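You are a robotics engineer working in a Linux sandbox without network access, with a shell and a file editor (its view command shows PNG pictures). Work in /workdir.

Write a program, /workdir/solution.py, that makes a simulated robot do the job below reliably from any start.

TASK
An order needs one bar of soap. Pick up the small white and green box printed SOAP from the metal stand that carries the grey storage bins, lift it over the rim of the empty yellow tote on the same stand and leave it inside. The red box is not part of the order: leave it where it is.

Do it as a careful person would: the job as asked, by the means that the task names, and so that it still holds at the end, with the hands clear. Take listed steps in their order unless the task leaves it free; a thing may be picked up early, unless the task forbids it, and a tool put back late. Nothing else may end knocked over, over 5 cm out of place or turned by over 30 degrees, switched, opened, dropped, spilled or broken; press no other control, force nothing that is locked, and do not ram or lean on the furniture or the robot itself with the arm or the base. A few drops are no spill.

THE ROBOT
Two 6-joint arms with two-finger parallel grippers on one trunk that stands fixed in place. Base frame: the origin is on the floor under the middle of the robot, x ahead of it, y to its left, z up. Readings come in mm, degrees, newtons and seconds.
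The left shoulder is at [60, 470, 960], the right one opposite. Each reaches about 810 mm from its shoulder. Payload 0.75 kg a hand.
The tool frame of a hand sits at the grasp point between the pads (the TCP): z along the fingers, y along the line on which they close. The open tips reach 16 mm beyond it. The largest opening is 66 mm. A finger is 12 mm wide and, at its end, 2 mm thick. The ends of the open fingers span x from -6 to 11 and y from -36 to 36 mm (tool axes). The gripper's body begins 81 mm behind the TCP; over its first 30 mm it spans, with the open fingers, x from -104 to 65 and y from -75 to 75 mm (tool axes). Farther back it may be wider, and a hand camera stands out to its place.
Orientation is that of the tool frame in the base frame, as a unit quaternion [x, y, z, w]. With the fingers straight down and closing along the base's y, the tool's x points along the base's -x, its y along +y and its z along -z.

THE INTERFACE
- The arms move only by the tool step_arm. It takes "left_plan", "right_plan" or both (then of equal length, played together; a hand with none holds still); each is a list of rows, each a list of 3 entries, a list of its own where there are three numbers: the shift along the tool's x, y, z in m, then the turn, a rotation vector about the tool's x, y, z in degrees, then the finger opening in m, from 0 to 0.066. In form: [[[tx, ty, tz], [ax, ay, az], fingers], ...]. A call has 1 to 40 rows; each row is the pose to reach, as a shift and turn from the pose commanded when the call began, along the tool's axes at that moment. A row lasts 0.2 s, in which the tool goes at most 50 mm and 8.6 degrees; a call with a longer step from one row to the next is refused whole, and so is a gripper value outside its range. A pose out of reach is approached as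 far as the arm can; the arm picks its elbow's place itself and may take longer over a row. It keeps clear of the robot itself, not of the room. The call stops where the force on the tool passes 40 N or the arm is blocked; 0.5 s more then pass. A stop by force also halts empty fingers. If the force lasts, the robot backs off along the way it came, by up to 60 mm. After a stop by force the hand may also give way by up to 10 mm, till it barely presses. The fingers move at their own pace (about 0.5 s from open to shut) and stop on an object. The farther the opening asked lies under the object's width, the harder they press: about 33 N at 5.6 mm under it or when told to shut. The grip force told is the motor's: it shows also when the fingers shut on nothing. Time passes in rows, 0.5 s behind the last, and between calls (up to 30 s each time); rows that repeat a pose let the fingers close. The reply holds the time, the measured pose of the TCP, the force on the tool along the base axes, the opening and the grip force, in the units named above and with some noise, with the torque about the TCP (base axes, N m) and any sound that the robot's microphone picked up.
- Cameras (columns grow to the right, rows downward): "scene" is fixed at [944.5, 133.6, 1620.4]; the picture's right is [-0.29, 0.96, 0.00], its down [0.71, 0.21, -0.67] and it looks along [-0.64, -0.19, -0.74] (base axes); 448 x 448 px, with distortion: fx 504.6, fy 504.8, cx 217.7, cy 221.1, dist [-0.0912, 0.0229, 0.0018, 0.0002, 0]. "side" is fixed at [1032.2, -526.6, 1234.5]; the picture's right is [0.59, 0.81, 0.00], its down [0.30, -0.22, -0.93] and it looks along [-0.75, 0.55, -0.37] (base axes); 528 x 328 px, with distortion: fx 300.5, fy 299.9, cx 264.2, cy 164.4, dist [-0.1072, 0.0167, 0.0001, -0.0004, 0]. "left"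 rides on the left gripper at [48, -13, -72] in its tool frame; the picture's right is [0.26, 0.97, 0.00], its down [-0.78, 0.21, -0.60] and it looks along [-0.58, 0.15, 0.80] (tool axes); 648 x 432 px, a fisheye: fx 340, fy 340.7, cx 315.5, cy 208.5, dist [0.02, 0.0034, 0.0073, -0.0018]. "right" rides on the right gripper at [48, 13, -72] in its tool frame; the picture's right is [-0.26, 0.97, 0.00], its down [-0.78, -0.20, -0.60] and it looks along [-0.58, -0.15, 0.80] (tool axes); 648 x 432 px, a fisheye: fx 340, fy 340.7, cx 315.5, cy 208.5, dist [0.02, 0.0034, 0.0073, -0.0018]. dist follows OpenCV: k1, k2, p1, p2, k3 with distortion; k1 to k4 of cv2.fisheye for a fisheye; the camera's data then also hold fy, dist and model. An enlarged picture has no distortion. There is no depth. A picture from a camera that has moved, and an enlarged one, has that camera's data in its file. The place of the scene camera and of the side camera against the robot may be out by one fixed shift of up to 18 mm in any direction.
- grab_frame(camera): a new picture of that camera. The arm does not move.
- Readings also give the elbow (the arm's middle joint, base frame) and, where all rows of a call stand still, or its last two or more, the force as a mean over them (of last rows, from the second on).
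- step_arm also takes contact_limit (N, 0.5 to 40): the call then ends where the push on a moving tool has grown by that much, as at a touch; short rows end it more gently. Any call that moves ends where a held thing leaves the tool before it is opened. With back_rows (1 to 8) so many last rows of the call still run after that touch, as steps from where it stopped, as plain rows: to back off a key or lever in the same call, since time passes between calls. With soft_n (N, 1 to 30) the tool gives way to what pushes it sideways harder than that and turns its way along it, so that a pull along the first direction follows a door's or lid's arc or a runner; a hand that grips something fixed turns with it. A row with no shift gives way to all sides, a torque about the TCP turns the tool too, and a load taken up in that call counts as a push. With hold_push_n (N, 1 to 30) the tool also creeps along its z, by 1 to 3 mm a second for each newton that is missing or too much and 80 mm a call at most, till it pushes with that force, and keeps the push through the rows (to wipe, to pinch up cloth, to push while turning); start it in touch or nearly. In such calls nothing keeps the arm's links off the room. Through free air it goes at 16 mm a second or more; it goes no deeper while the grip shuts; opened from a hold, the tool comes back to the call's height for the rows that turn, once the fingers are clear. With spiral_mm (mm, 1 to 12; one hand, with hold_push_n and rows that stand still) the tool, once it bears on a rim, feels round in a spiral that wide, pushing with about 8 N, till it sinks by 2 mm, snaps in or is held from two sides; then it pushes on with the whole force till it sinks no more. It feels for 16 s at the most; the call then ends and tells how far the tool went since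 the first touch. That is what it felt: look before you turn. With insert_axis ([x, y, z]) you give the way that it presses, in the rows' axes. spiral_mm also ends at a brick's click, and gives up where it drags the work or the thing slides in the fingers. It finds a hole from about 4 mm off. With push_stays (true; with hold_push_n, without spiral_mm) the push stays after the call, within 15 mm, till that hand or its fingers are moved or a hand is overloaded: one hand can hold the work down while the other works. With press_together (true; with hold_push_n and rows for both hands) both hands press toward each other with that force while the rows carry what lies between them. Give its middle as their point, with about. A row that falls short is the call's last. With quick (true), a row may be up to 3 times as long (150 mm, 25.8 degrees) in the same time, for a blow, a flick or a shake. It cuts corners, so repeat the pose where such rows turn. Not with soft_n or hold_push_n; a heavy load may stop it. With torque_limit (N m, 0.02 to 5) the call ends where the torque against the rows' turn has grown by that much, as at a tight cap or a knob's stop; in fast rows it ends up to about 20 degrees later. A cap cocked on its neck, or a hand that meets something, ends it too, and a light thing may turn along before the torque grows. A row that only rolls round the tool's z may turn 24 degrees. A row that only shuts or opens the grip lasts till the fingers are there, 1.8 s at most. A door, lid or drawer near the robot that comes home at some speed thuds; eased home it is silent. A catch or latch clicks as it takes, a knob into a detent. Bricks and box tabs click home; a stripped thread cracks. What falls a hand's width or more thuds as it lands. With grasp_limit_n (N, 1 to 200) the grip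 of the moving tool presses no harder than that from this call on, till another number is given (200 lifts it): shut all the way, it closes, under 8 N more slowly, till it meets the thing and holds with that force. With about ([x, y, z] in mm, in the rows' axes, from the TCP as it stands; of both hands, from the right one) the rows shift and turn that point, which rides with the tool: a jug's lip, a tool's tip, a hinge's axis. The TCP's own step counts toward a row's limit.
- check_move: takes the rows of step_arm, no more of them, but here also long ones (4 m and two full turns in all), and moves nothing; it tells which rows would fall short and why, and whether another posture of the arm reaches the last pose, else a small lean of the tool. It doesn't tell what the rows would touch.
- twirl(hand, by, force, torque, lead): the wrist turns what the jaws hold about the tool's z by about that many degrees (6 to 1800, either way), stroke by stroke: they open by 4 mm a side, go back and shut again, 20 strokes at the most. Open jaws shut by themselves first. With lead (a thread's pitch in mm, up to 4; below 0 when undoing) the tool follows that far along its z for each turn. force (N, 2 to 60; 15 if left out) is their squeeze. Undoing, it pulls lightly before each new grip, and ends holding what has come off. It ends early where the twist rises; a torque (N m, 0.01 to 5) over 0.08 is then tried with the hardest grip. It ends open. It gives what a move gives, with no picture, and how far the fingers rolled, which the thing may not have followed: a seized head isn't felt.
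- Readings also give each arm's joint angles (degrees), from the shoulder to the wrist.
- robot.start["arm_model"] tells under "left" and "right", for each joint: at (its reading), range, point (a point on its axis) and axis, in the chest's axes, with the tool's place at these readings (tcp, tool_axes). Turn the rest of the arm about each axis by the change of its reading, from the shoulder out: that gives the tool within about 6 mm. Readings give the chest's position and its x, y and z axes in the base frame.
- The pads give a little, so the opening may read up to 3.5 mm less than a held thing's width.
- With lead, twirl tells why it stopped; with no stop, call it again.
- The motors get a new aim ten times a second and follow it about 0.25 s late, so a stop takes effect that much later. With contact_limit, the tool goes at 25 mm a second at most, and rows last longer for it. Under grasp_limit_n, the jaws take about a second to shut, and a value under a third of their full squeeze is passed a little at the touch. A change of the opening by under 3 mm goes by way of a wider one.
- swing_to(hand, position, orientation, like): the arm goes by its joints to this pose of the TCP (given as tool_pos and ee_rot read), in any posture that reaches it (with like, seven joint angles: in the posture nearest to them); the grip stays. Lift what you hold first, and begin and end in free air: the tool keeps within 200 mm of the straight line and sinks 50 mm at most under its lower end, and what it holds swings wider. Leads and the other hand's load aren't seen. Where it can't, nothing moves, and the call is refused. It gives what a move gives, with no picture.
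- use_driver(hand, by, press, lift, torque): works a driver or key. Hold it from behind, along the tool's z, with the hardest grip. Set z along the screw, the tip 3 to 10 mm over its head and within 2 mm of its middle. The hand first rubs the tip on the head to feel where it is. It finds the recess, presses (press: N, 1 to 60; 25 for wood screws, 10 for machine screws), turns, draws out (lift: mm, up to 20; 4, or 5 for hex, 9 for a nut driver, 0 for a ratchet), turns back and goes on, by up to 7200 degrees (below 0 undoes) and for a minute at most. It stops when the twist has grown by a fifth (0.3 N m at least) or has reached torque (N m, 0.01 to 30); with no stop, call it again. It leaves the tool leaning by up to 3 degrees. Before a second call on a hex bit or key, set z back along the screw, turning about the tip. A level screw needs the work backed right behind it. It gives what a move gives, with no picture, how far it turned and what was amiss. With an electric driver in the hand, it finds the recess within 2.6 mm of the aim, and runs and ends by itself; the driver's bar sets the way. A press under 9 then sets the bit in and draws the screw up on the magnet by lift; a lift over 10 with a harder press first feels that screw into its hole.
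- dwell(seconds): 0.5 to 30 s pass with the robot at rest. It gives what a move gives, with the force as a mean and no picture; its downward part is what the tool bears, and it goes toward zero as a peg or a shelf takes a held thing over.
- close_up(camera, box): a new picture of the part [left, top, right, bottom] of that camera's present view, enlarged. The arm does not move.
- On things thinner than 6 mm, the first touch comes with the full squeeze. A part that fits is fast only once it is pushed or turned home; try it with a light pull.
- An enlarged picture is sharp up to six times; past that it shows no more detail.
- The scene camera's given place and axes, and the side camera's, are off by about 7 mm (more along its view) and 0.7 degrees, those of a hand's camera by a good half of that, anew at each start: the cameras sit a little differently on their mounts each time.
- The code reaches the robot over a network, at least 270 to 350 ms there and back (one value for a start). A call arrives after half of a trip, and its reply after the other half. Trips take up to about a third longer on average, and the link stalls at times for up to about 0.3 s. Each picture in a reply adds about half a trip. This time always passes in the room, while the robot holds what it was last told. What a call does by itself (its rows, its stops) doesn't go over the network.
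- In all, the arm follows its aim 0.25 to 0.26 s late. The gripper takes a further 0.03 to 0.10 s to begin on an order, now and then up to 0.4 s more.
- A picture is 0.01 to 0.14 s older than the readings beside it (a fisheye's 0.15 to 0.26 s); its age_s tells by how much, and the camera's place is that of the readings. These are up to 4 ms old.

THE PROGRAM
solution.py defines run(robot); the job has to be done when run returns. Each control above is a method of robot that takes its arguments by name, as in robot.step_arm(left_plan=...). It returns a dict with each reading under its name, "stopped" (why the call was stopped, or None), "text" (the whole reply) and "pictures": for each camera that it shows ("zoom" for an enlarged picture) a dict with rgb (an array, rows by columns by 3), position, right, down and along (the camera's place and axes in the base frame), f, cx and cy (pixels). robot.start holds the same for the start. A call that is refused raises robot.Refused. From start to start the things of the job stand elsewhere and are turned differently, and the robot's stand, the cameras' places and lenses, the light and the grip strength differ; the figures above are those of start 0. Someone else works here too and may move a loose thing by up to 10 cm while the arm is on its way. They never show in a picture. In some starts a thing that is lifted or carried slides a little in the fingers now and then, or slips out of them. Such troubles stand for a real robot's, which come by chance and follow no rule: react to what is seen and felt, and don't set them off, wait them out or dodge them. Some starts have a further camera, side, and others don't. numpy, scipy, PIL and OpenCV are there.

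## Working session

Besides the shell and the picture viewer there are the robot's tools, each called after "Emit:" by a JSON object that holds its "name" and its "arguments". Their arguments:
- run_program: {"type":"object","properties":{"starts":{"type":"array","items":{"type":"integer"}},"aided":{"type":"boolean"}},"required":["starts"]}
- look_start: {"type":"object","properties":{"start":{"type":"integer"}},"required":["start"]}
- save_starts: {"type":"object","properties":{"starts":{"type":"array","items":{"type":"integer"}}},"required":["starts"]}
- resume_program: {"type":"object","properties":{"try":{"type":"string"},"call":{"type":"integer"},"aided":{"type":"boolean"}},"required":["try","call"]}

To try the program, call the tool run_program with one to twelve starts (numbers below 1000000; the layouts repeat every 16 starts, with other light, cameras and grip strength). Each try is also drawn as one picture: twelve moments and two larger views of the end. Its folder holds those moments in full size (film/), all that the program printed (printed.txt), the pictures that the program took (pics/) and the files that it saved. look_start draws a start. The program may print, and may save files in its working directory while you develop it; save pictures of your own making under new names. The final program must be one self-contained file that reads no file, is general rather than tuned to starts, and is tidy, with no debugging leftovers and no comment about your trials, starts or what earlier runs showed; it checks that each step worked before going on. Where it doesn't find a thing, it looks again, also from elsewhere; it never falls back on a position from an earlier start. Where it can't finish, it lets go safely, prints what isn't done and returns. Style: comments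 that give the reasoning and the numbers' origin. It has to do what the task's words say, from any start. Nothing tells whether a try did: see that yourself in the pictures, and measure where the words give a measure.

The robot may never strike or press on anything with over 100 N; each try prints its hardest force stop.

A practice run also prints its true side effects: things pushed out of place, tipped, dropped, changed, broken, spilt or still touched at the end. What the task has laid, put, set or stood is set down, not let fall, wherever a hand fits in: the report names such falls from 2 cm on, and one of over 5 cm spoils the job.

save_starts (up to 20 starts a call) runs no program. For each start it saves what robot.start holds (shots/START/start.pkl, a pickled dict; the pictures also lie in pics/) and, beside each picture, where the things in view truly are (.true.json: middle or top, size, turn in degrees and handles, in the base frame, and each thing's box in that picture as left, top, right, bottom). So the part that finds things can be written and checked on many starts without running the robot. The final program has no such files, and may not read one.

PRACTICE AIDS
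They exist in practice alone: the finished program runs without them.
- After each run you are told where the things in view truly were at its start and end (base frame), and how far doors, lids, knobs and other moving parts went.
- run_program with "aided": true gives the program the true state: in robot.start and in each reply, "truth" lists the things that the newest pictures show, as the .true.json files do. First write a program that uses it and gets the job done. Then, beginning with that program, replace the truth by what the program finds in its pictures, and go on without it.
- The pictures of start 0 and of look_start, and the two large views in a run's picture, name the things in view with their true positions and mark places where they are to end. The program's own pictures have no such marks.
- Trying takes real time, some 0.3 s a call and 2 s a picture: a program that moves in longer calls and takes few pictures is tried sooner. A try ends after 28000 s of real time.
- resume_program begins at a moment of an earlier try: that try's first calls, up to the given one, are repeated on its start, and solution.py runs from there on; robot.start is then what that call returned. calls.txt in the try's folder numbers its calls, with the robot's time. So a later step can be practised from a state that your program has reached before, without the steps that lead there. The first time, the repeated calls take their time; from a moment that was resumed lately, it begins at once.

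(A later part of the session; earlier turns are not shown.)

Emit:
{"name": "run_program", "arguments": {"starts": [0], "aided": true}}

```text
start 0: the program ran to its end; ended at 26 s after 27 calls; force stops 0; side effects: none; picture: runs/002_start0/film.png
truly, at the start (base frame, mm): soap box middle [550.0, -250.0, 719.0], turned 0.0 degrees; open tub middle [510.0, 60.0, 811.0], turned 0.0 degrees
truly, at the end (base frame, mm): soap box middle [550.0, -250.0, 719.0], turned 0.0 degrees; open tub middle [510.0, 60.0, 811.0], turned 0.0 degrees; stationery box middle [550.0, -400.0, 724.0], turned -90.0 degrees; third clamp lever middle [690.0, -172.0, 743.0], turned to -0.0 degrees (shut 0.0, open 100.0); third clamp plunger middle [797.0, -172.0, 730.0], slid to 0.4 (shut -1.0, open 24.0); third clamp tip middle [841.0, -172.0, 730.0], slid to 2.0 (shut 0.0, open 5.0); fourth clamp lever middle [690.0, -656.0, 743.0], turned to -0.0 degrees (shut 0.0, open 100.0)
truly, parts that move: third clamp lever turns from 0 (shut) to 100 (open) degrees: -0 at the start, -0 to -0 on the way, -0 at the end; third clamp plunger slides from -1 (shut) to 24 (open) mm: 0.4 at the start, 0.4 to 0.4 on the way, 0.4 at the end; third clamp tip slides from 0 (shut) to 5 (open) mm: 2 at the start, 2 to 2 on the way, 2 at the end; fourth clamp lever turns from 0 (shut) to 100 (open) degrees: -0 at the start, -0 to -0 on the way, -0 at the end
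. , 0. ]), 'down': array([ 0.8, -0.2,  0.6]), 'along': array([ 0.6, -0.1, -0.8]), 'f': 755.4, 'cx': 284.0, 'cy': 449.3, 'age_s': 0.161, 'rgb': (648, 648, 3)}
dy1 right t 13.8 cmd [ 550. -249.  790.] err [ -6.   -3.5 -20.7] rot [-0.7  2.1  0. ] F [3.5, 1.0, -7.8] open 65.9 0.2 J [24.1, 50.8, 0.0, 65.7, 0.3, 65.6, 23.9] stop None []
dy2 right t 14.9 cmd [ 550. -248.  790.] err [ -6.3  -3.9 -19.5] rot [-0.7  2.2  0.1] F [-3.4, -3.7, -8.2] open 65.9 0.1 J [24.2, 50.8, 0.0, 65.6, 0.3, 65.9, 23.9] stop None []
dy3 right t 15.9 cmd [ 550. -247.  790.] err [ -6.4  -4.2 -19.3] rot [-0.7  2.2  0.1] F [-4.2, -2.7, -6.3] open 65.9 0.2 J [24.3, 50.8, 0.0, 65.6, 0.3, 66.0, 23.9] stop None []
dy4 right t 16.8 cmd [ 550. -246.  790.] err [ -6.2  -3.6 -18. ] rot [-0.7  2.1  0.2] F [-4.6, -2.9, -7.0] open 65.9 0.0 J [24.4, 50.8, 0.0, 65.4, 0.3, 66.1, 24.0] stop None []
dy6 right t 17.8 cmd [ 550. -244.  790.] err [ -5.9  -3.8 -16.6] rot [-0.6  2.1  0.2] F [-4.9, -2.6, -6.2] open 65.9 0.0 J [24.6, 50.7, 0.0, 65.1, 0.3, 66.3, 24.2] stop None []
dy8 right t 18.9 cmd [ 550. -242.  790.] err [ -5.8  -3.6 -15.7] rot [-0.6  1.8  0.2] F [-6.6, -3.4, -6.3] open 65.9 0.1 J [24.8, 50.7, 0.0, 64.9, 0.3, 66.3, 24.4] stop None []
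dy6 right t 19.9 cmd [ 550. -244.  790.] err [ -5.3  -1.  -14.5] rot [-0.5  1.7  0.2] F [-1.0, -0.4, -5.6] open 65.9 0.0 J [24.8, 50.7, 0.0, 64.8, 0.3, 66.4, 24.4] stop None []
dy4 right t 20.9 cmd [ 550. -246.  790.] err [ -4.7  -0.3 -14.3] rot [-0.5  1.7  0.1] F [13.1, 6.3, -5.5] open 65.9 0.1 J [24.6, 50.7, 0.0, 64.8, 0.3, 66.4, 24.4] stop None []
dy2 right t 22.0 cmd [ 550. -248.  790.] err [ -4.8   0.  -14.8] rot [-0.5  1.8  0.1] F [21.2, 9.6, -5.1] open 65.9 0.2 J [24.5, 50.6, 0.0, 64.9, 0.3, 66.3, 24.3] stop None []
dy0 right t 23.0 cmd [ 550. -250.  790.] err [ -3.8   0.  -15. ] rot [-0.5  1.8  0.1] F [20.0, 9.8, -4.7] open 65.9 0.1 J [24.3, 50.6, 0.0, 65.0, 0.3, 66.3, 24.0] stop None []
dy-2 right t 24.0 cmd [ 550. -252.  790.] err [ -5.7  -0.1 -17.9] rot [-0.6  2.1  0.1] F [21.9, 10.5, -6.8] open 65.9 0.0 J [24.1, 50.5, 0.0, 65.7, 0.3, 65.9, 23.8] stop None []
dy-4 right t 25.1 cmd [ 550. -254.  790.] err [ -4.8  -0.5 -17.7] rot [-0.6  2.1  0.1] F [23.0, 9.6, -6.1] open 65.9 0.0 J [23.9, 50.5, 0.0, 65.8, 0.3, 65.9, 23.6] stop None []
right hand would fall short: row 1 (row 1: the arm is stretched; short by 238.0 mm and 0.0 degrees; no clear posture reaches the last pose from here) ['stopped', 'text', 'right hand would fall short', 'truth', 'pictures']
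```

```bash
cd /workdir; ls -R runs/002_start0 | head -70; head -c 6000 runs/002_start0/printed.txt
```

```text
runs/002_start0:
calls.txt
film
film.png
log.pkl
pics
printed.txt
solution.py

runs/002_start0/film:
00_0s.png
01_7s.png
02_7s.png
03_12s.png
04_12s.png
05_12s.png
06_12s.png
07_18s.png
08_18s.png
09_23s.png
10_23s.png
11_26s.png

runs/002_start0/pics:
000_left.json
000_left.png
000_right.json
000_right.png
000_scene.json
000_scene.png
000_side.json
000_side.png
002_right.json
002_right.png
004_right.json
004_right.png
007_right.json
007_right.png
009_right.json
009_right.png
011_right.json
011_right.png
012_zoom.json
012_zoom.png
013_side.json
013_side.png
015_scene.json
015_scene.png
016_zoom.json
016_zoom.png
['Refused', 'start']
[{'name': 'soap box', 'centre': [550.0, -250.0, 719.0], 'size': [95.0, 60.0, 35.0], 'yaw': 0.0, 'tilt': 0, 'foot_top_z': [702.0, 737.0]}, {'name': 'open tub', 'centre': [510.0, 60.0, 811.0], 'size': [230.0, 400.0, 218.0], 'yaw': 0.0, 'tilt': 0, 'foot_top_z': [702.0, 920.0]}]
z1000 right t 2.3 cmd [ 550. -250. 1000.] err [0.9 0.3 3.1] rot [0.2 0.  0.1] F [-1.8, -0.8, 3.1] open 65.9 0.1 J [24.1, 41.5, 0.0, 37.5, 0.2, 101.0, 24.0] stop None []
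taken ['stopped', 'text', 'taken', 'truth', 'pictures']
z900 right t 4.6 cmd [ 550. -250.  900.] err [1.7 0.3 5.9] rot [ 0.2 -0.2  0. ] F [4.9, 2.3, 5.5] open 65.9 0.1 J [24.1, 40.8, 0.0, 57.5, 0.2, 81.5, 24.0] stop None []
z830 right t 6.7 cmd [ 550. -250.  830.] err [1.4 0.2 5.2] rot [ 0.2 -0.1  0. ] F [4.9, 2.8, 5.1] open 65.9 0.0 J [24.1, 44.8, 0.0, 63.8, 0.2, 71.1, 24.0] stop None []
z790 right t 8.6 cmd [ 550. -250.  790.] err [1.5 0.5 5.6] rot [ 0.2 -0.2  0. ] F [3.8, 1.9, 5.6] open 65.9 0.1 J [24.1, 48.1, 0.0, 65.5, 0.2, 66.1, 24.0] stop None []
z765 right t 10.5 cmd [ 550. -250.  765.] err [2.2 1.  5.6] rot [ 0.2 -0.1  0. ] F [5.1, 2.6, 5.0] open 65.9 0.0 J [24.1, 50.7, 0.0, 65.7, 0.2, 63.4, 23.9] stop None []
2.22 times; it has an f, cx and cy of its own {'position': array([ 503.6, -237.1,  842.8]), 'right': array([0.3, 1. , 0. ]), 'down': array([ 0.8, -0.2,  0.6]), 'along': array([ 0.6, -0.1, -0.8]), 'f': 755.4, 'cx': 284.0, 'cy': 449.3, 'age_s': 0.161, 'rgb': (648, 648, 3)}
dy1 right t 13.8 cmd [ 550. -249.  790.] err [ -6.   -3.5 -20.7] rot [-0.7  2.1  0. ] F [3.5, 1.0, -7.8] open 65.9 0.2 J [24.1, 50.8, 0.0, 65.7, 0.3, 65.6, 23.9] stop None []
dy2 right t 14.9 cmd [ 550. -248.  790.] err [ -6.3  -3.9 -19.5] rot [-0.7  2.2  0.1] F [-3.4, -3.7, -8.2] open 65.9 0.1 J [24.2, 50.8, 0.0, 65.6, 0.3, 65.9, 23.9] stop None []
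dy3 right t 15.9 cmd [ 550. -247.  790.] err [ -6.4  -4.2 -19.3] rot [-0.7  2.2  0.1] F [-4.2, -2.7, -6.3] open 65.9 0.2 J [24.3, 50.8, 0.0, 65.6, 0.3, 66.0, 23.9] stop None []
dy4 right t 16.8 cmd [ 550. -246.  790.] err [ -6.2  -3.6 -18. ] rot [-0.7  2.1  0.2] F [-4.6, -2.9, -7.0] open 65.9 0.0 J [24.4, 50.8, 0.0, 65.4, 0.3, 66.1, 24.0] stop None []
dy6 right t 17.8 cmd [ 550. -244.  790.] err [ -5.9  -3.8 -16.6] rot [-0.6  2.1  0.2] F [-4.9, -2.6, -6.2] open 65.9 0.0 J [24.6, 50.7, 0.0, 65.1, 0.3, 66.3, 24.2] stop None []
dy8 right t 18.9 cmd [ 550. -242.  790.] err [ -5.8  -3.6 -15.7] rot [-0.6  1.8  0.2] F [-6.6, -3.4, -6.3] open 65.9 0.1 J [24.8, 50.7, 0.0, 64.9, 0.3, 66.3, 24.4] stop None []
dy6 right t 19.9 cmd [ 550. -244.  790.] err [ -5.3  -1.  -14.5] rot [-0.5  1.7  0.2] F [-1.0, -0.4, -5.6] open 65.9 0.0 J [24.8, 50.7, 0.0, 64.8, 0.3, 66.4, 24.4] stop None []
dy4 right t 20.9 cmd [ 550. -246.  790.] err [ -4.7  -0.3 -14.3] rot [-0.5  1.7  0.1] F [13.1, 6.3, -5.5] open 65.9 0.1 J [24.6, 50.7, 0.0, 64.8, 0.3, 66.4, 24.4] stop None []
dy2 right t 22.0 cmd [ 550. -248.  790.] err [ -4.8   0.  -14.8] rot [-0.5  1.8  0.1] F [21.2, 9.6, -5.1] open 65.9 0.2 J [24.5, 50.6, 0.0, 64.9, 0.3, 66.3, 24.3] stop None []
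dy0 right t 23.0 cmd [ 550. -250.  790.] err [ -3.8   0.  -15. ] rot [-0.5  1.8  0.1] F [20.0, 9.8, -4.7] open 65.9 0.1 J [24.3, 50.6, 0.0, 65.0, 0.3, 66.3, 24.0] stop None []
dy-2 right t 24.0 cmd [ 550. -252.  790.] err [ -5.7  -0.1 -17.9] rot [-0.6  2.1  0.1] F [21.9, 10.5, -6.8] open 65.9 0.0 J [24.1, 50.5, 0.0, 65.7, 0.3, 65.9, 23.8] stop None []
dy-4 right t 25.1 cmd [ 550. -254.  790.] err [ -4.8  -0.5 -17.7] rot [-0.6  2.1  0.1] F [23.0, 9.6, -6.1] open 65.9 0.0 J [23.9, 50.5, 0.0, 65.8, 0.3, 65.9, 23.6] stop None []
right hand would fall short: row 1 (row 1: the arm is stretched; short by 238.0 mm and 0.0 degrees; no clear posture reaches the last pose from here) ['stopped', 'text', 'right hand would fall short', 'truth', 'pictures']
```

View /workdir/runs/002_start0/film.png

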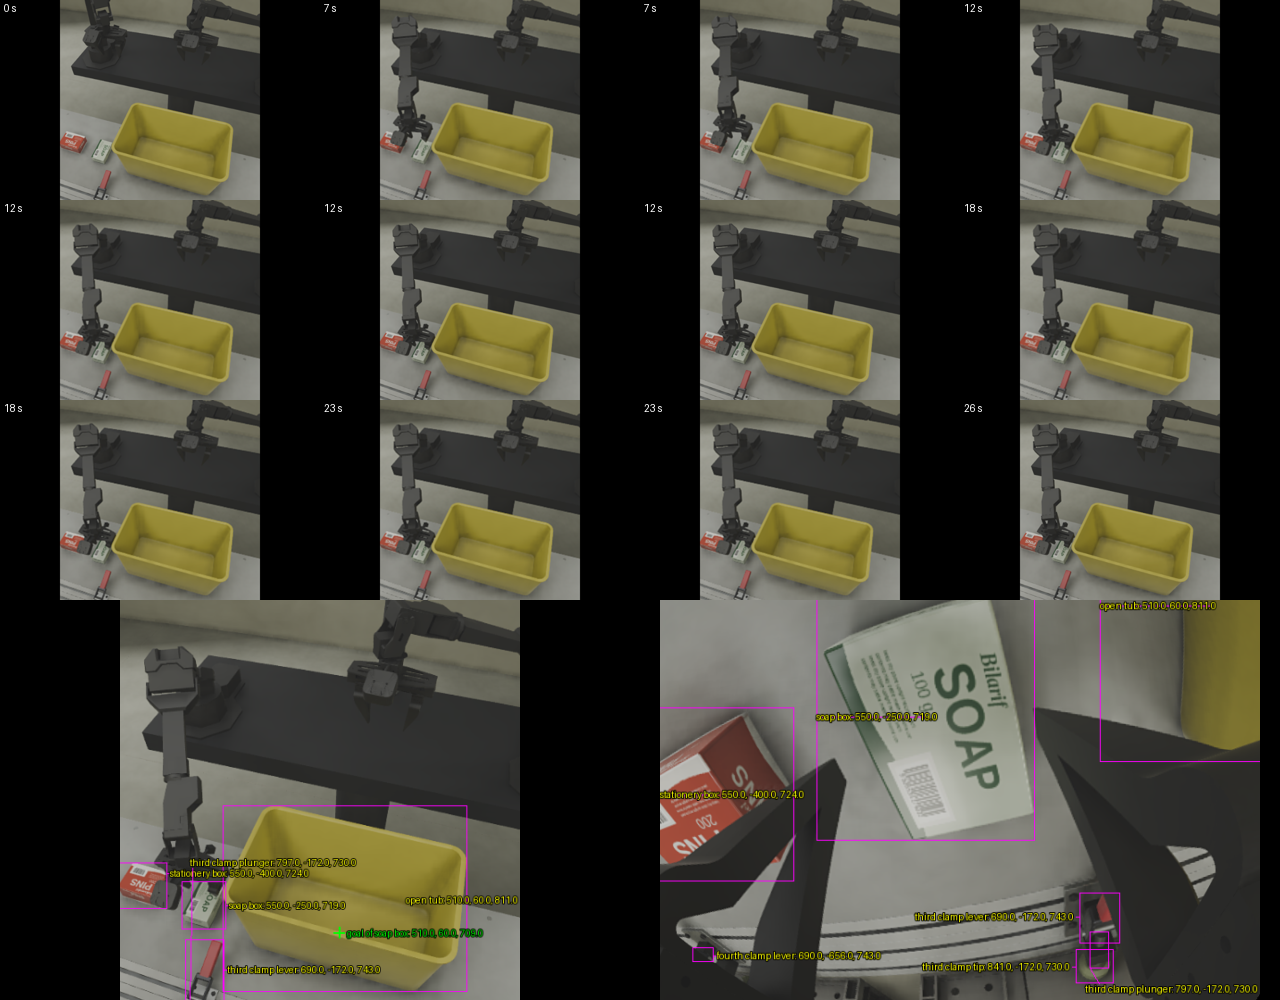

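```bash
cd /workdir; python3 - <<'E'
import cv2, numpy as np
d='runs/002_start0/pics/'
a=[cv2.imread(d+f) for f in ('002_right.png','004_right.png','007_right.png','011_right.png')]
z=[cv2.resize(cv2.imread(d+f),(648,648)) for f in ('012_zoom.png','016_zoom.png')]
cv2.imwrite('dev/v.png',np.vstack([np.hstack(a[:2]),np.hstack(a[2:]),np.hstack(z)]))
E
```

```text
(no output)
```

View /workdir/dev/v.png

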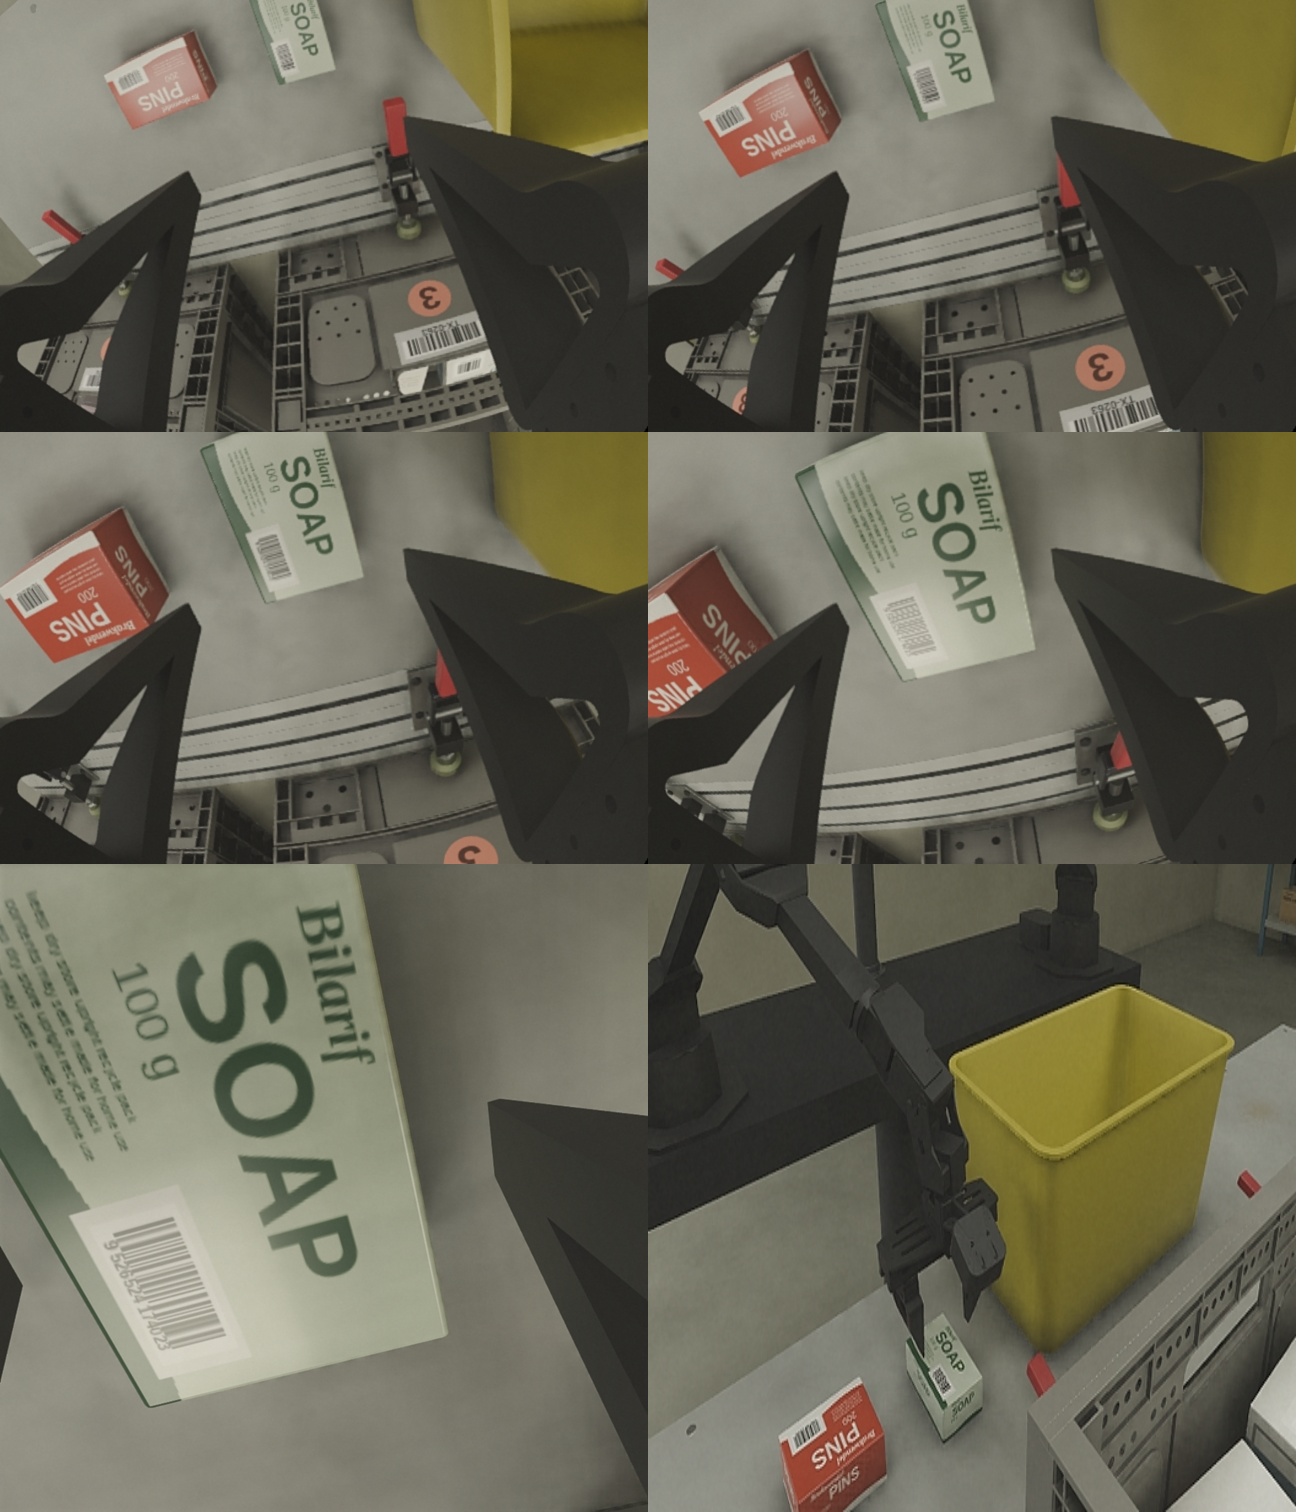

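```bash
cd /workdir; cat > dev/geo.py <<'E'
import numpy as np, cv2, pickle, json, glob, itertools
from scipy.spatial.transform import Rotation as Rot
np.set_printoptions(precision=1, suppress=True, linewidth=160)
def axes(p): return np.array([p['right'],p['down'],p['along']],float)
def proj_c(p,X):
    X=np.asarray(X,float); x,y,z=X[...,0],X[...,1],X[...,2]
    m=p.get('model')
    if m=='fisheye':
        r=np.hypot(x,y)+1e-9; t=np.arctan2(r,z); k=p['dist']; t2=t*t
        s=t*(1+t2*(k[0]+t2*(k[1]+t2*(k[2]+t2*k[3]))))/r; a,b=x*s,y*s
    else:
        a,b=x/z,y/z
        if m=='radial':
            k1,k2,p1,p2,k3=p['dist']; r2=a*a+b*b; g=1+r2*(k1+r2*(k2+r2*k3))
            a,b=a*g+2*p1*a*b+p2*(r2+2*a*a), b*g+p1*(r2+2*b*b)+2*p2*a*b
    return np.stack([p['f']*a+p['cx'],p.get('fy',p['f'])*b+p['cy']],-1)
def proj(p,X): return proj_c(p,(np.asarray(X,float)-p['position'])@axes(p).T)
def box_edges(size):
    C=np.array(list(itertools.product((-.5,.5),repeat=3)))*size
    return [(C[i],C[j]) for i in range(8) for j in range(i) if (np.abs(C[i]-C[j])>0).sum()==1]
def draw_box(im,p,c,R,size,col=(0,0,255),s=1):
    for a,b in box_edges(np.array(size)):
        P=proj(p,(np.linspace(a,b,12))@R.T+c)
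        cv2.polylines(im,[np.round(((P+.5)*s-.5)*16).astype(np.int32)],False,col,1,cv2.LINE_AA,4)
def start(i): return pickle.load(open(f'/workdir/shots/{i}/start.pkl','rb'))
def truth(i):
    th={}
    for f in glob.glob(f'/workdir/shots/{i}/pics/*.true.json'):
        for t in json.load(open(f))['things']: th[t['name']]=t
    return th
def tile(l,n,w=None):
    h,w0=l[0].shape[:2]; l=[cv2.resize(x,(w0,h),interpolation=cv2.INTER_AREA) for x in l]
    while len(l)%n: l.append(np.zeros_like(l[0]))
    m=np.vstack([np.hstack(l[k:k+n]) for k in range(0,len(l),n)])
    if w: m=cv2.resize(m,None,fx=w/m.shape[1],fy=w/m.shape[1],interpolation=cv2.INTER_AREA)
    return m
E
cd dev; python3 - <<'E'
from geo import *
l=[]
for i in range(20):
    s=start(i); T=truth(i); p=s['pictures']['right']
    Rt=Rot.from_quat(s['right_ee_rot']).as_matrix(); t=np.array(s['right_tool_pos'])
    print(i,p['f'],p['cx'],p['cy'],p['dist'].round(3).tolist(),Rt.T@(p['position']-t),(axes(p)@Rt)[2].round(3).tolist(), p['rgb'].shape, s['pictures']['scene']['rgb'].shape,s['pictures']['scene']['f'])
    if i<12:
        im=p['rgb'][:,:,::-1].copy()
        for n in ('soap box','open tub'): draw_box(im,p,T[n]['centre'],np.eye(3),T[n]['size'])
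        for sy in (-1,1): draw_box(im,p,t+Rt@[2.5,34.5*sy,16],Rt,[17,3,.1],(0,255,0))
        l.append(im[20:260,130:500])
cv2.imwrite('v.png',tile(l,4))
E
```

```text
0 340.0 315.5 208.5 [0.02, 0.003, 0.007, -0.002] [ 48.1  12.5 -72.4] [-0.576, -0.153, 0.803] (432, 648, 3) (448, 448, 3) 504.6
1 340.0 315.5 208.5 [0.02, 0.003, 0.007, -0.002] [ 48.6  13.5 -72.5] [-0.576, -0.152, 0.803] (432, 648, 3) (448, 448, 3) 475.0
2 340.0 315.5 208.5 [0.02, 0.003, 0.007, -0.002] [ 48.6  13.2 -72.5] [-0.576, -0.151, 0.803] (432, 648, 3) (448, 448, 3) 502.9
3 340.0 315.5 208.5 [0.02, 0.003, 0.007, -0.002] [ 47.7  12.5 -72.3] [-0.576, -0.153, 0.803] (432, 648, 3) (448, 448, 3) 469.1
4 340.0 315.5 208.5 [0.02, 0.003, 0.007, -0.002] [ 48.5  12.7 -72.3] [-0.576, -0.151, 0.803] (432, 648, 3) (448, 448, 3) 549.9
5 340.0 315.5 208.5 [0.02, 0.003, 0.007, -0.002] [ 48.4  13.  -72.2] [-0.578, -0.154, 0.801] (432, 648, 3) (448, 448, 3) 411.3
6 340.0 315.5 208.5 [0.02, 0.003, 0.007, -0.002] [ 48.6  12.4 -72.5] [-0.576, -0.15, 0.804] (432, 648, 3) (448, 448, 3) 469.6
7 340.0 315.5 208.5 [0.02, 0.003, 0.007, -0.002] [ 48.5  13.1 -72.2] [-0.577, -0.152, 0.802] (432, 648, 3) (448, 448, 3) 399.9
8 340.0 315.5 208.5 [0.02, 0.003, 0.007, -0.002] [ 48.2  12.2 -72.3] [-0.577, -0.154, 0.802] (432, 648, 3) (448, 448, 3) 423.6
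9 340.0 315.5 208.5 [0.02, 0.003, 0.007, -0.002] [ 48.2  13.3 -72.4] [-0.576, -0.152, 0.803] (432, 648, 3) (448, 448, 3) 489.3
10 340.0 315.5 208.5 [0.02, 0.003, 0.007, -0.002] [ 47.7  13.  -72.4] [-0.575, -0.151, 0.804] (432, 648, 3) (448, 448, 3) 510.0
11 340.0 315.5 208.5 [0.02, 0.003, 0.007, -0.002] [ 48.   13.3 -72.2] [-0.577, -0.152, 0.803] (432, 648, 3) (448, 448, 3) 413.8
12 340.0 315.5 208.5 [0.02, 0.003, 0.007, -0.002] [ 48.5  12.5 -72.4] [-0.578, -0.153, 0.802] (432, 648, 3) (448, 448, 3) 477.5
13 340.0 315.5 208.5 [0.02, 0.003, 0.007, -0.002] [ 48.   12.8 -72.4] [-0.577, -0.153, 0.802] (432, 648, 3) (448, 448, 3) 434.3
14 340.0 315.5 208.5 [0.02, 0.003, 0.007, -0.002] [ 47.8  12.7 -72.5] [-0.579, -0.153, 0.801] (432, 648, 3) (448, 448, 3) 515.7
15 340.0 315.5 208.5 [0.02, 0.003, 0.007, -0.002] [ 48.1  12.9 -72.4] [-0.577, -0.152, 0.802] (432, 648, 3) (448, 448, 3) 410.2
16 340.0 315.5 208.5 [0.02, 0.003, 0.007, -0.002] [ 48.4  12.8 -72.4] [-0.577, -0.152, 0.803] (432, 648, 3) (448, 448, 3) 549.9
17 340.0 315.5 208.5 [0.02, 0.003, 0.007, -0.002] [ 47.9  13.4 -72.4] [-0.575, -0.152, 0.804] (432, 648, 3) (448, 448, 3) 491.9
18 340.0 315.5 208.5 [0.02, 0.003, 0.007, -0.002] [ 48.7  12.6 -72.6] [-0.576, -0.151, 0.803] (432, 648, 3) (448, 448, 3) 549.9
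19 340.0 315.5 208.5 [0.02, 0.003, 0.007, -0.002] [ 47.7  12.5 -72.6] [-0.576, -0.153, 0.803] (432, 648, 3) (448, 448, 3) 515.2
```

View /workdir/dev/v.png

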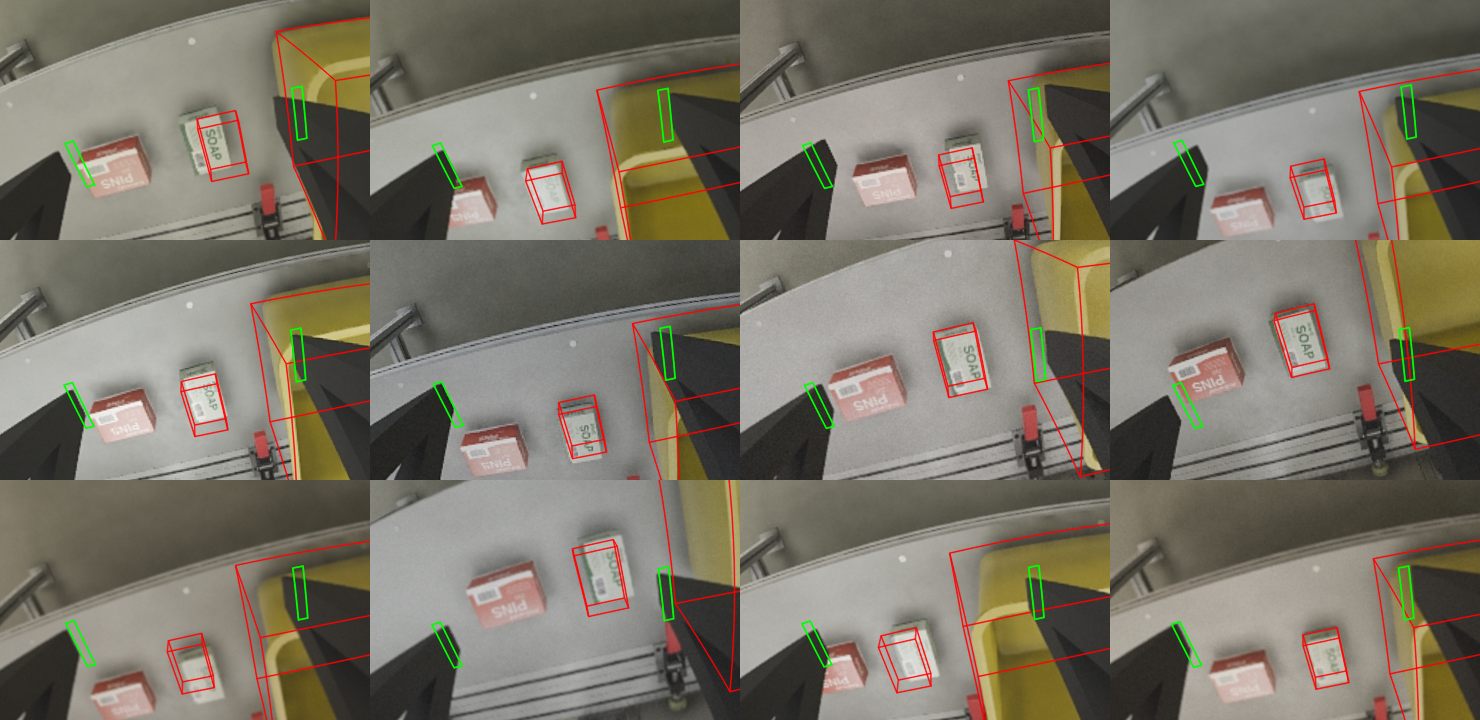

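```bash
cd /workdir/dev; python3 - <<'E'
from geo import *
l=[]
for i in (1,3,8,10,12,13,14,15):
    s=start(i); T=truth(i)
    for cam in ('right','scene','side'):
        p=s['pictures'][cam]
        f=np.log(cv2.GaussianBlur(p['rgb'].astype(np.float32),(0,0),1.2)+12)
        g=f[...,1]-f[...,0]
        g8=np.clip(128+g*600,0,255).astype(np.uint8)
        g=(g8.astype(float)-cv2.medianBlur(g8,81))/600
        u,v=proj(p,T['soap box']['centre'])
        a=cv2.getRectSubPix(p['rgb'][:,:,::-1].copy(),(120,120),(u,v))
        b=cv2.getRectSubPix(cv2.applyColorMap(np.clip(100+g*1500,0,255).astype(np.uint8),cv2.COLORMAP_VIRIDIS),(120,120),(u,v))
        l+= [a,b]
cv2.imwrite('v.png',tile(l,12))
E
```

```text
(no output)
```

View /workdir/dev/v.png

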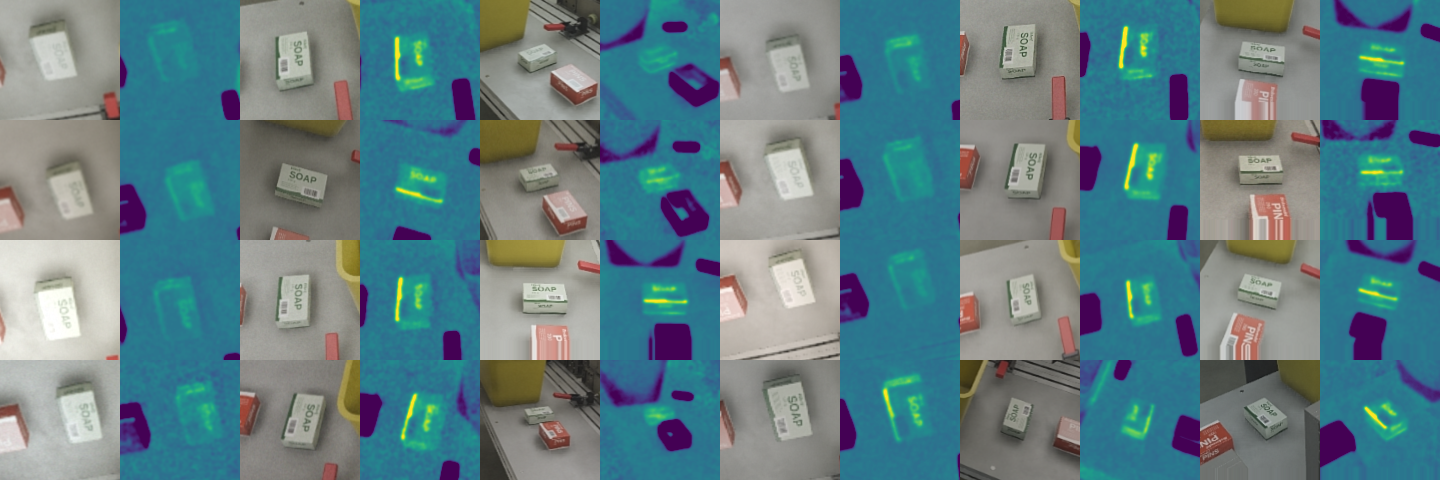

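```bash
cd /workdir/dev; python3 - <<'E'
from geo import *
from scipy.optimize import least_squares
st,log=pickle.load(open('../runs/002_start0/log.pkl','rb'))
last=st
for t,r in log:
    if 'right_tool_pos' in r: last=r
    if 'right' in r.get('pictures',{}):
        p=r['pictures']['right']; Rt=Rot.from_quat(last['right_ee_rot']).as_matrix()
        print(t,(Rt.T@(p['position']-last['right_tool_pos'])).round(2).tolist(), last['right_ee_rot'])
l=[]
for i,h in ((0,'right'),(5,'right'),(6,'left'),(9,'left')):
    s=start(i); p=s['pictures'][h]
    im=cv2.resize((255*(p['rgb'][60:300,120:520,::-1]/255.)**.6).astype(np.uint8),None,fx=2,fy=2,interpolation=cv2.INTER_CUBIC); l.append(im)
cv2.imwrite('v.png',tile(l,2))
E
```

```text
z1000:right [47.88, 12.38, -71.85] [-0.001, 1.0, 0.002, 0.0]
z900:right [47.91, 12.59, -72.14] [0.0, 1.0, 0.002, 0.002]
z830:right [47.86, 12.69, -72.25] [0.0, 1.0, 0.002, 0.001]
z790:right [47.91, 12.29, -72.44] [0.0, 1.0, 0.002, 0.002]
z765:right [48.36, 12.19, -72.35] [0.0, 1.0, 0.002, 0.001]
```

View /workdir/dev/v.png

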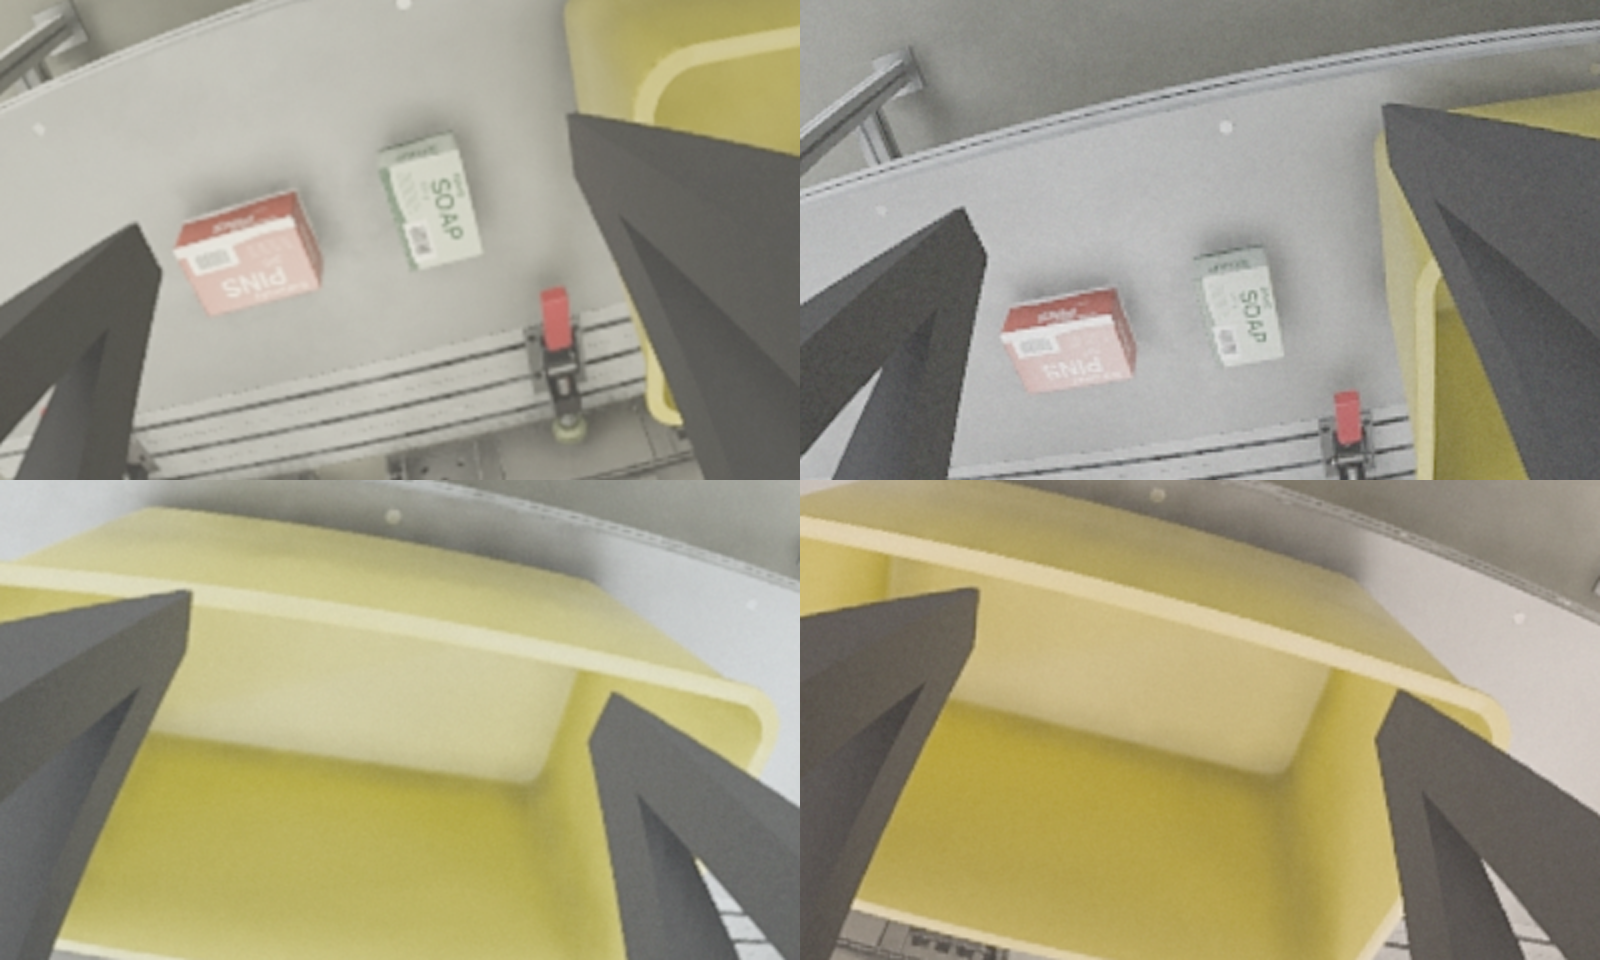

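```bash
cd /workdir/dev; cat > fing.py <<'E'
from geo import *
from scipy.optimize import least_squares
from scipy.ndimage import map_coordinates
from scipy.sparse import lil_matrix
# chain: U, A', A, B, D  (finger at +y, y measured from the pad's face)
def chain(m,sy):
    U=[m[0],m[1],-14]; A2=[m[2],2.0,16]; A=[m[2],0,16]; B=[m[3],0,16]; D=[m[4],m[5],-14]
    segs=[(U,A2),(A,B),(B,D)]
    out=[]
    for a,b in segs:
        a=np.array(a,float);b=np.array(b,float)
        t=np.linspace(.15,.85,10)[:,None]
        P=a+(b-a)*t; Q=P+(b-a)*.01
        out.append((P,Q))
    P=np.vstack([o[0] for o in out]);Q=np.vstack([o[1] for o in out])
    for X in (P,Q): X[:,1]=(X[:,1]+33)*sy
    return P,Q
data=[]
for i in range(20):
    s=start(i)
    for h in ('right','left'):
        p=s['pictures'][h]; Rt=Rot.from_quat(s[h+'_ee_rot']).as_matrix(); t=np.array(s[h+'_tool_pos'])
        g=np.log(cv2.GaussianBlur(p['rgb'].astype(np.float32)[...,:2].mean(2),(0,0),.8)+10)
        data.append(dict(i=i,h=h,p=p,C=Rt.T@(p['position']-t),A=axes(p)@Rt,g=g))
def pr(d,X,x): 
    A=Rot.from_rotvec(x[3:6],degrees=True).as_matrix()@d['A'] if len(x)>3 else d['A']
    return proj_c(d['p'],(X-d['C']-x[:3])@A.T)
def samples(d,m,x):
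    P=[];N=[]
    for sy in (-1,1):
        a,b=chain(m,sy); u=pr(d,a,x); t=pr(d,b,x)-u; t/=np.linalg.norm(t,axis=1,keepdims=True)
        P.append(u); N.append(np.c_[-t[:,1],t[:,0]]*-sy*-1)
    return np.vstack(P),np.vstack(N)
def S(g,u): return map_coordinates(g,[u[...,1],u[...,0]],order=1,mode='nearest')
m=np.array([9,12,6,-6,-13,0.])
# initial model by hand-picked points of start 0
d=data[0]
pts={(-1,'A'):(188,172),(-1,'B'):(200.5,196),(1,'A'):(404.5,117),(1,'B'):(407.5,148)}
r=least_squares(lambda x:np.concatenate([pr(d,np.array([6 if k[1]=='A' else -6,33*k[0],16.]),x)-v for k,v in pts.items()]),np.zeros(3)); print(r.x,r.fun)
x0=r.x
fl={(-1,'U'):(120,220),(-1,'D'):(184,300),(1,'U'):(520,138),(1,'D'):(474,300)}
def f(q):
    out=[]
    for (sy,k),v in fl.items():
        a=np.array([6,35,16.]) if k=='U' else np.array([-6,33,16.]); b=np.array([q[0],33+q[1],-14]) if k=='U' else np.array([q[2],33+q[3],-14])
        L=pr(d,np.linspace(a,a+(b-a)*1.8,600)*[1,sy,1],x0); out.append(np.linalg.norm(L-v,axis=1).min())
    return out
r=least_squares(f,[9,12,-13,0.],diff_step=1e-2); print(r.x,r.fun); m[[0,1,4,5]]=r.x
G=np.array(list(itertools.product(np.arange(-9,9.1,.75),np.arange(-9,9.1,.75),np.arange(-9,9.1,1.5))))
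for d in data:
    u0,N=samples(d,m,np.zeros(3))
    X=np.vstack([chain(m,sy)[0] for sy in (-1,1)])
    U=proj_c(d['p'],(X[None]-d['C']-G[:,None])@d['A'].T)
    sc=np.clip(S(d['g'],U+3*N)-S(d['g'],U-3*N),-.5,.5).mean(1)
    if d is data[0]: print(sc.min(),sc.max())
    d['x']=np.r_[G[sc.argmax()],0,0,0]
for it in range(3):
    for d in data:
        u,N=samples(d,m,d['x']); o=np.arange(-5,5.01,.1)
        pf=np.exp(S(d['g'],u[:,None]+o[None,:,None]*N[:,None])); gr=cv2.GaussianBlur(np.gradient(pf,axis=1),(0,0),5,sigmaY=.01)
        k=gr.argmax(1); d['e']=u+o[k][:,None]*N; d['N']=N
    def res(z):
        mm=z[:6].copy(); mm[3]=-6; out=[]
        for j,d in enumerate(data):
            x=z[6+6*j:12+6*j]; u,_=samples(d,mm,x); out.append(np.r_[((u-d['e'])*d['N']).sum(1),x[:3]/4*.3,x[3:]/.3*.3])
        return np.concatenate(out)
    J=lil_matrix((66*len(data),6+6*len(data)),dtype=int); J[:,:6]=1
    for j in range(len(data)): J[66*j:66*j+66,6+6*j:12+6*j]=1
    r=least_squares(res,np.r_[m,np.concatenate([d['x'] for d in data])],jac_sparsity=J,loss='soft_l1',f_scale=.5,max_nfev=40)
    m=r.x[:6].copy(); m[3]=-6
    for j,d in enumerate(data): d['x']=r.x[6+6*j:12+6*j]
    F=r.fun.reshape(-1,66)[:,:60]; print(m.round(2).tolist(),np.median(np.abs(F)))
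X=np.array([d['x'] for d in data]); print(X[::2].mean(0),X[1::2].mean(0),X.std(0)); print(np.abs(F).mean(1).round(2).tolist()); print(np.median(F[::2],0).round(1).tolist())
print(X[:,:3].round(1).tolist())
E
python3 fing.py
```

```text
[-4.5  5.7  1. ] [-1.2 -3.9  2.2  2.9 -1.6 -2.6  0.7  3.8]
[ -5.4  54.  -18.1   3.7] [0.2 0.1 0.4 0. ]
-0.07128938 0.4424439
[-6.34, 59.42, 4.57, -6.0, -19.27, 4.24] 0.23999853796563983
[0.37, 43.75, 4.43, -6.0, -19.66, 4.44] 0.21539065868297058
[12.11, 11.25, 3.83, -6.0, -17.16, 3.16] 0.1224429499075923
[-4.4  0.2 -1.3  0.1 -0.   0.1] [-4.5  0.3  0.7  0.3 -0.1 -0.1] [2.9 2.7 4.2 0.4 0.3 0.3]
[0.11, 0.14, 0.11, 0.11, 0.12, 0.25, 0.2, 0.63, 0.33, 0.14, 0.16, 0.16, 0.13, 0.13, 0.32, 0.26, 0.13, 0.17, 0.31, 0.13, 0.14, 0.19, 0.19, 1.02, 0.14, 0.13, 0.31, 0.12, 0.2, 0.15, 0.22, 0.28, 0.13, 0.36, 0.12, 0.1, 0.12, 0.1, 0.12, 0.14]
[0.1, -0.0, -0.1, -0.1, -0.1, -0.0, -0.0, 0.0, 0.1, 0.1, 0.1, 0.0, -0.0, 0.0, -0.0, 0.0, 0.0, -0.0, -0.0, -0.0, -0.0, 0.0, 0.0, 0.0, -0.0, -0.1, -0.0, -0.1, -0.1, 0.0, -0.2, -0.1, -0.0, 0.0, 0.1, 0.1, 0.1, -0.0, -0.1, -0.2, 0.1, 0.1, 0.1, -0.0, -0.0, 0.0, -0.0, -0.1, -0.1, -0.1, 0.0, 0.0, 0.0, 0.0, 0.1, 0.0, -0.0, -0.0, -0.0, -0.0]
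[[-5.5, 5.7, 0.5], [-4.4, 2.2, 4.9], [-6.8, -2.5, 3.5], [-6.4, -1.0, 4.9], [-6.7, -4.8, -0.2], [2.2, -3.2, -1.4], [0.6, 0.8, -8.9], [-9.5, -1.6, 2.1], [-5.5, -0.3, 0.5], [-2.4, 2.1, 1.3], [-5.0, 2.1, -3.9], [-6.9, 4.6, 4.3], [-6.7, -3.4, 1.8], [-4.1, -1.1, -3.1], [-6.2, 3.3, 3.3], [-0.1, 2.1, 4.4], [-5.3, 3.5, -0.5], [0.8, 2.0, 2.9], [-2.7, -0.1, -3.6], [-3.9, 0.8, -3.8], [-0.8, 1.0, -2.3], [-2.8, 2.1, 1.4], [-8.8, -2.2, 5.7], [-11.1, -3.3, 2.5], [-2.4, -2.9, -5.4], [-1.5, -5.9, -5.6], [-7.2, 1.4, 2.8], [-4.7, 4.5, 5.6], [-4.5, -1.3, -2.3], [-3.3, -0.7, -4.7], [-1.4, 0.4, -7.8], [-7.5, -0.7, -7.7], [-4.7, -1.0, -2.2], [-9.3, -0.4, 6.0], [-2.2, -1.8, -7.0], [-6.4, 4.2, 6.3], [-2.5, 4.8, -0.1], [-4.0, -0.5, -0.3], [-4.0, 2.1, 0.8], [-3.6, -0.8, -5.5]]
```

```bash
cd /workdir/dev; sed -i 's/mm=z\[:6\].copy(); mm\[3\]=-6;/mm=z[:6].copy();/; s/m=r.x\[:6\].copy(); m\[3\]=-6/m=r.x[:6].copy()/; s/^G=np.array/m=np.array([16.5,11.25,8.2,-1.6,-12.8,3.2])\nG=np.array/; s/max_nfev=40/max_nfev=100/; s/for it in range(3)/for it in range(4)/' fing.py; echo "pickle.dump({(d['i'],d['h']):d['x'] for d in data},open('fing.pkl','wb'))" >> fing.py; time python3 fing.py | cut -c1-400
```

```text
[-4.5  5.7  1. ] [-1.2 -3.9  2.2  2.9 -1.6 -2.6  0.7  3.8]
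[ -5.4  54.  -18.1   3.7] [0.2 0.1 0.4 0. ]
-0.06358466 0.5
[14.83, 14.63, 8.61, -1.22, -11.45, 2.63] 0.09524652162489308
[14.72, 14.54, 8.61, -1.23, -11.48, 2.64] 0.09472347638936576
[14.7, 14.58, 8.6, -1.25, -11.49, 2.65] 0.09887171828745214
[14.71, 14.56, 8.6, -1.25, -11.48, 2.65] 0.09937312296895802
[ 0.2  0.2 -1.3  0.  -0.  -0.1] [-0.   0.5  0.4  0.   0.  -0. ] [2.5 2.6 4.2 0.2 0.2 0.2]
[0.08, 0.1, 0.1, 0.1, 0.07, 0.11, 0.16, 0.17, 0.14, 0.18, 0.12, 0.11, 0.11, 0.11, 0.38, 0.18, 0.1, 0.1, 0.34, 0.1, 0.1, 0.12, 0.12, 0.14, 0.14, 0.11, 0.11, 0.12, 0.21, 0.11, 0.22, 0.11, 0.12, 0.13, 0.12, 0.11, 0.07, 0.1, 0.11, 0.14]
[-0.0, 0.0, 0.0, 0.0, 0.0, 0.1, 0.0, 0.1, 0.0, 0.0, -0.0, -0.0, -0.0, -0.0, -0.1, -0.1, -0.0, -0.0, -0.0, -0.0, 0.1, 0.1, 0.1, 0.1, 0.0, 0.1, 0.1, 0.0, -0.0, -0.0, 0.0, -0.0, 0.0, 0.0, 0.0, 0.0, -0.0, -0.0, -0.0, -0.0, 0.1, 0.1, 0.1, 0.0, -0.1, 0.0, 0.0, -0.1, -0.1, -0.1, -0.1, -0.1, -0.0, -0.0, 0.0, 0.0, -0.0, 0.1, 0.1, 0.0]
[[-0.5, 5.4, 0.5], [-0.0, 2.5, 4.6], [-2.2, -2.5, 3.4], [-1.9, -0.7, 4.7], [-1.9, -4.5, -0.1], [5.1, -2.9, -2.8], [4.6, 0.3, -9.5], [-4.5, -1.1, 2.1], [-0.8, -0.3, 0.5], [1.8, 2.4, 0.8], [-0.0, 2.0, -3.8], [-2.2, 4.4, 4.3], [-1.9, -3.3, 1.9], [0.7, -0.9, -3.1], [-1.3, 3.3, 3.4], [2.9, 1.7, 3.3], [-0.4, 3.3, -0.4], [4.0, 2.5, 1.7], [1.8, -0.3, -3.8], [0.7, 0.9, -3.9], [3.2, 0.7, -2.9], [1.1, 2.5, 0
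real	0m11.653s
user	0m11.648s
sys	0m0.126s
```

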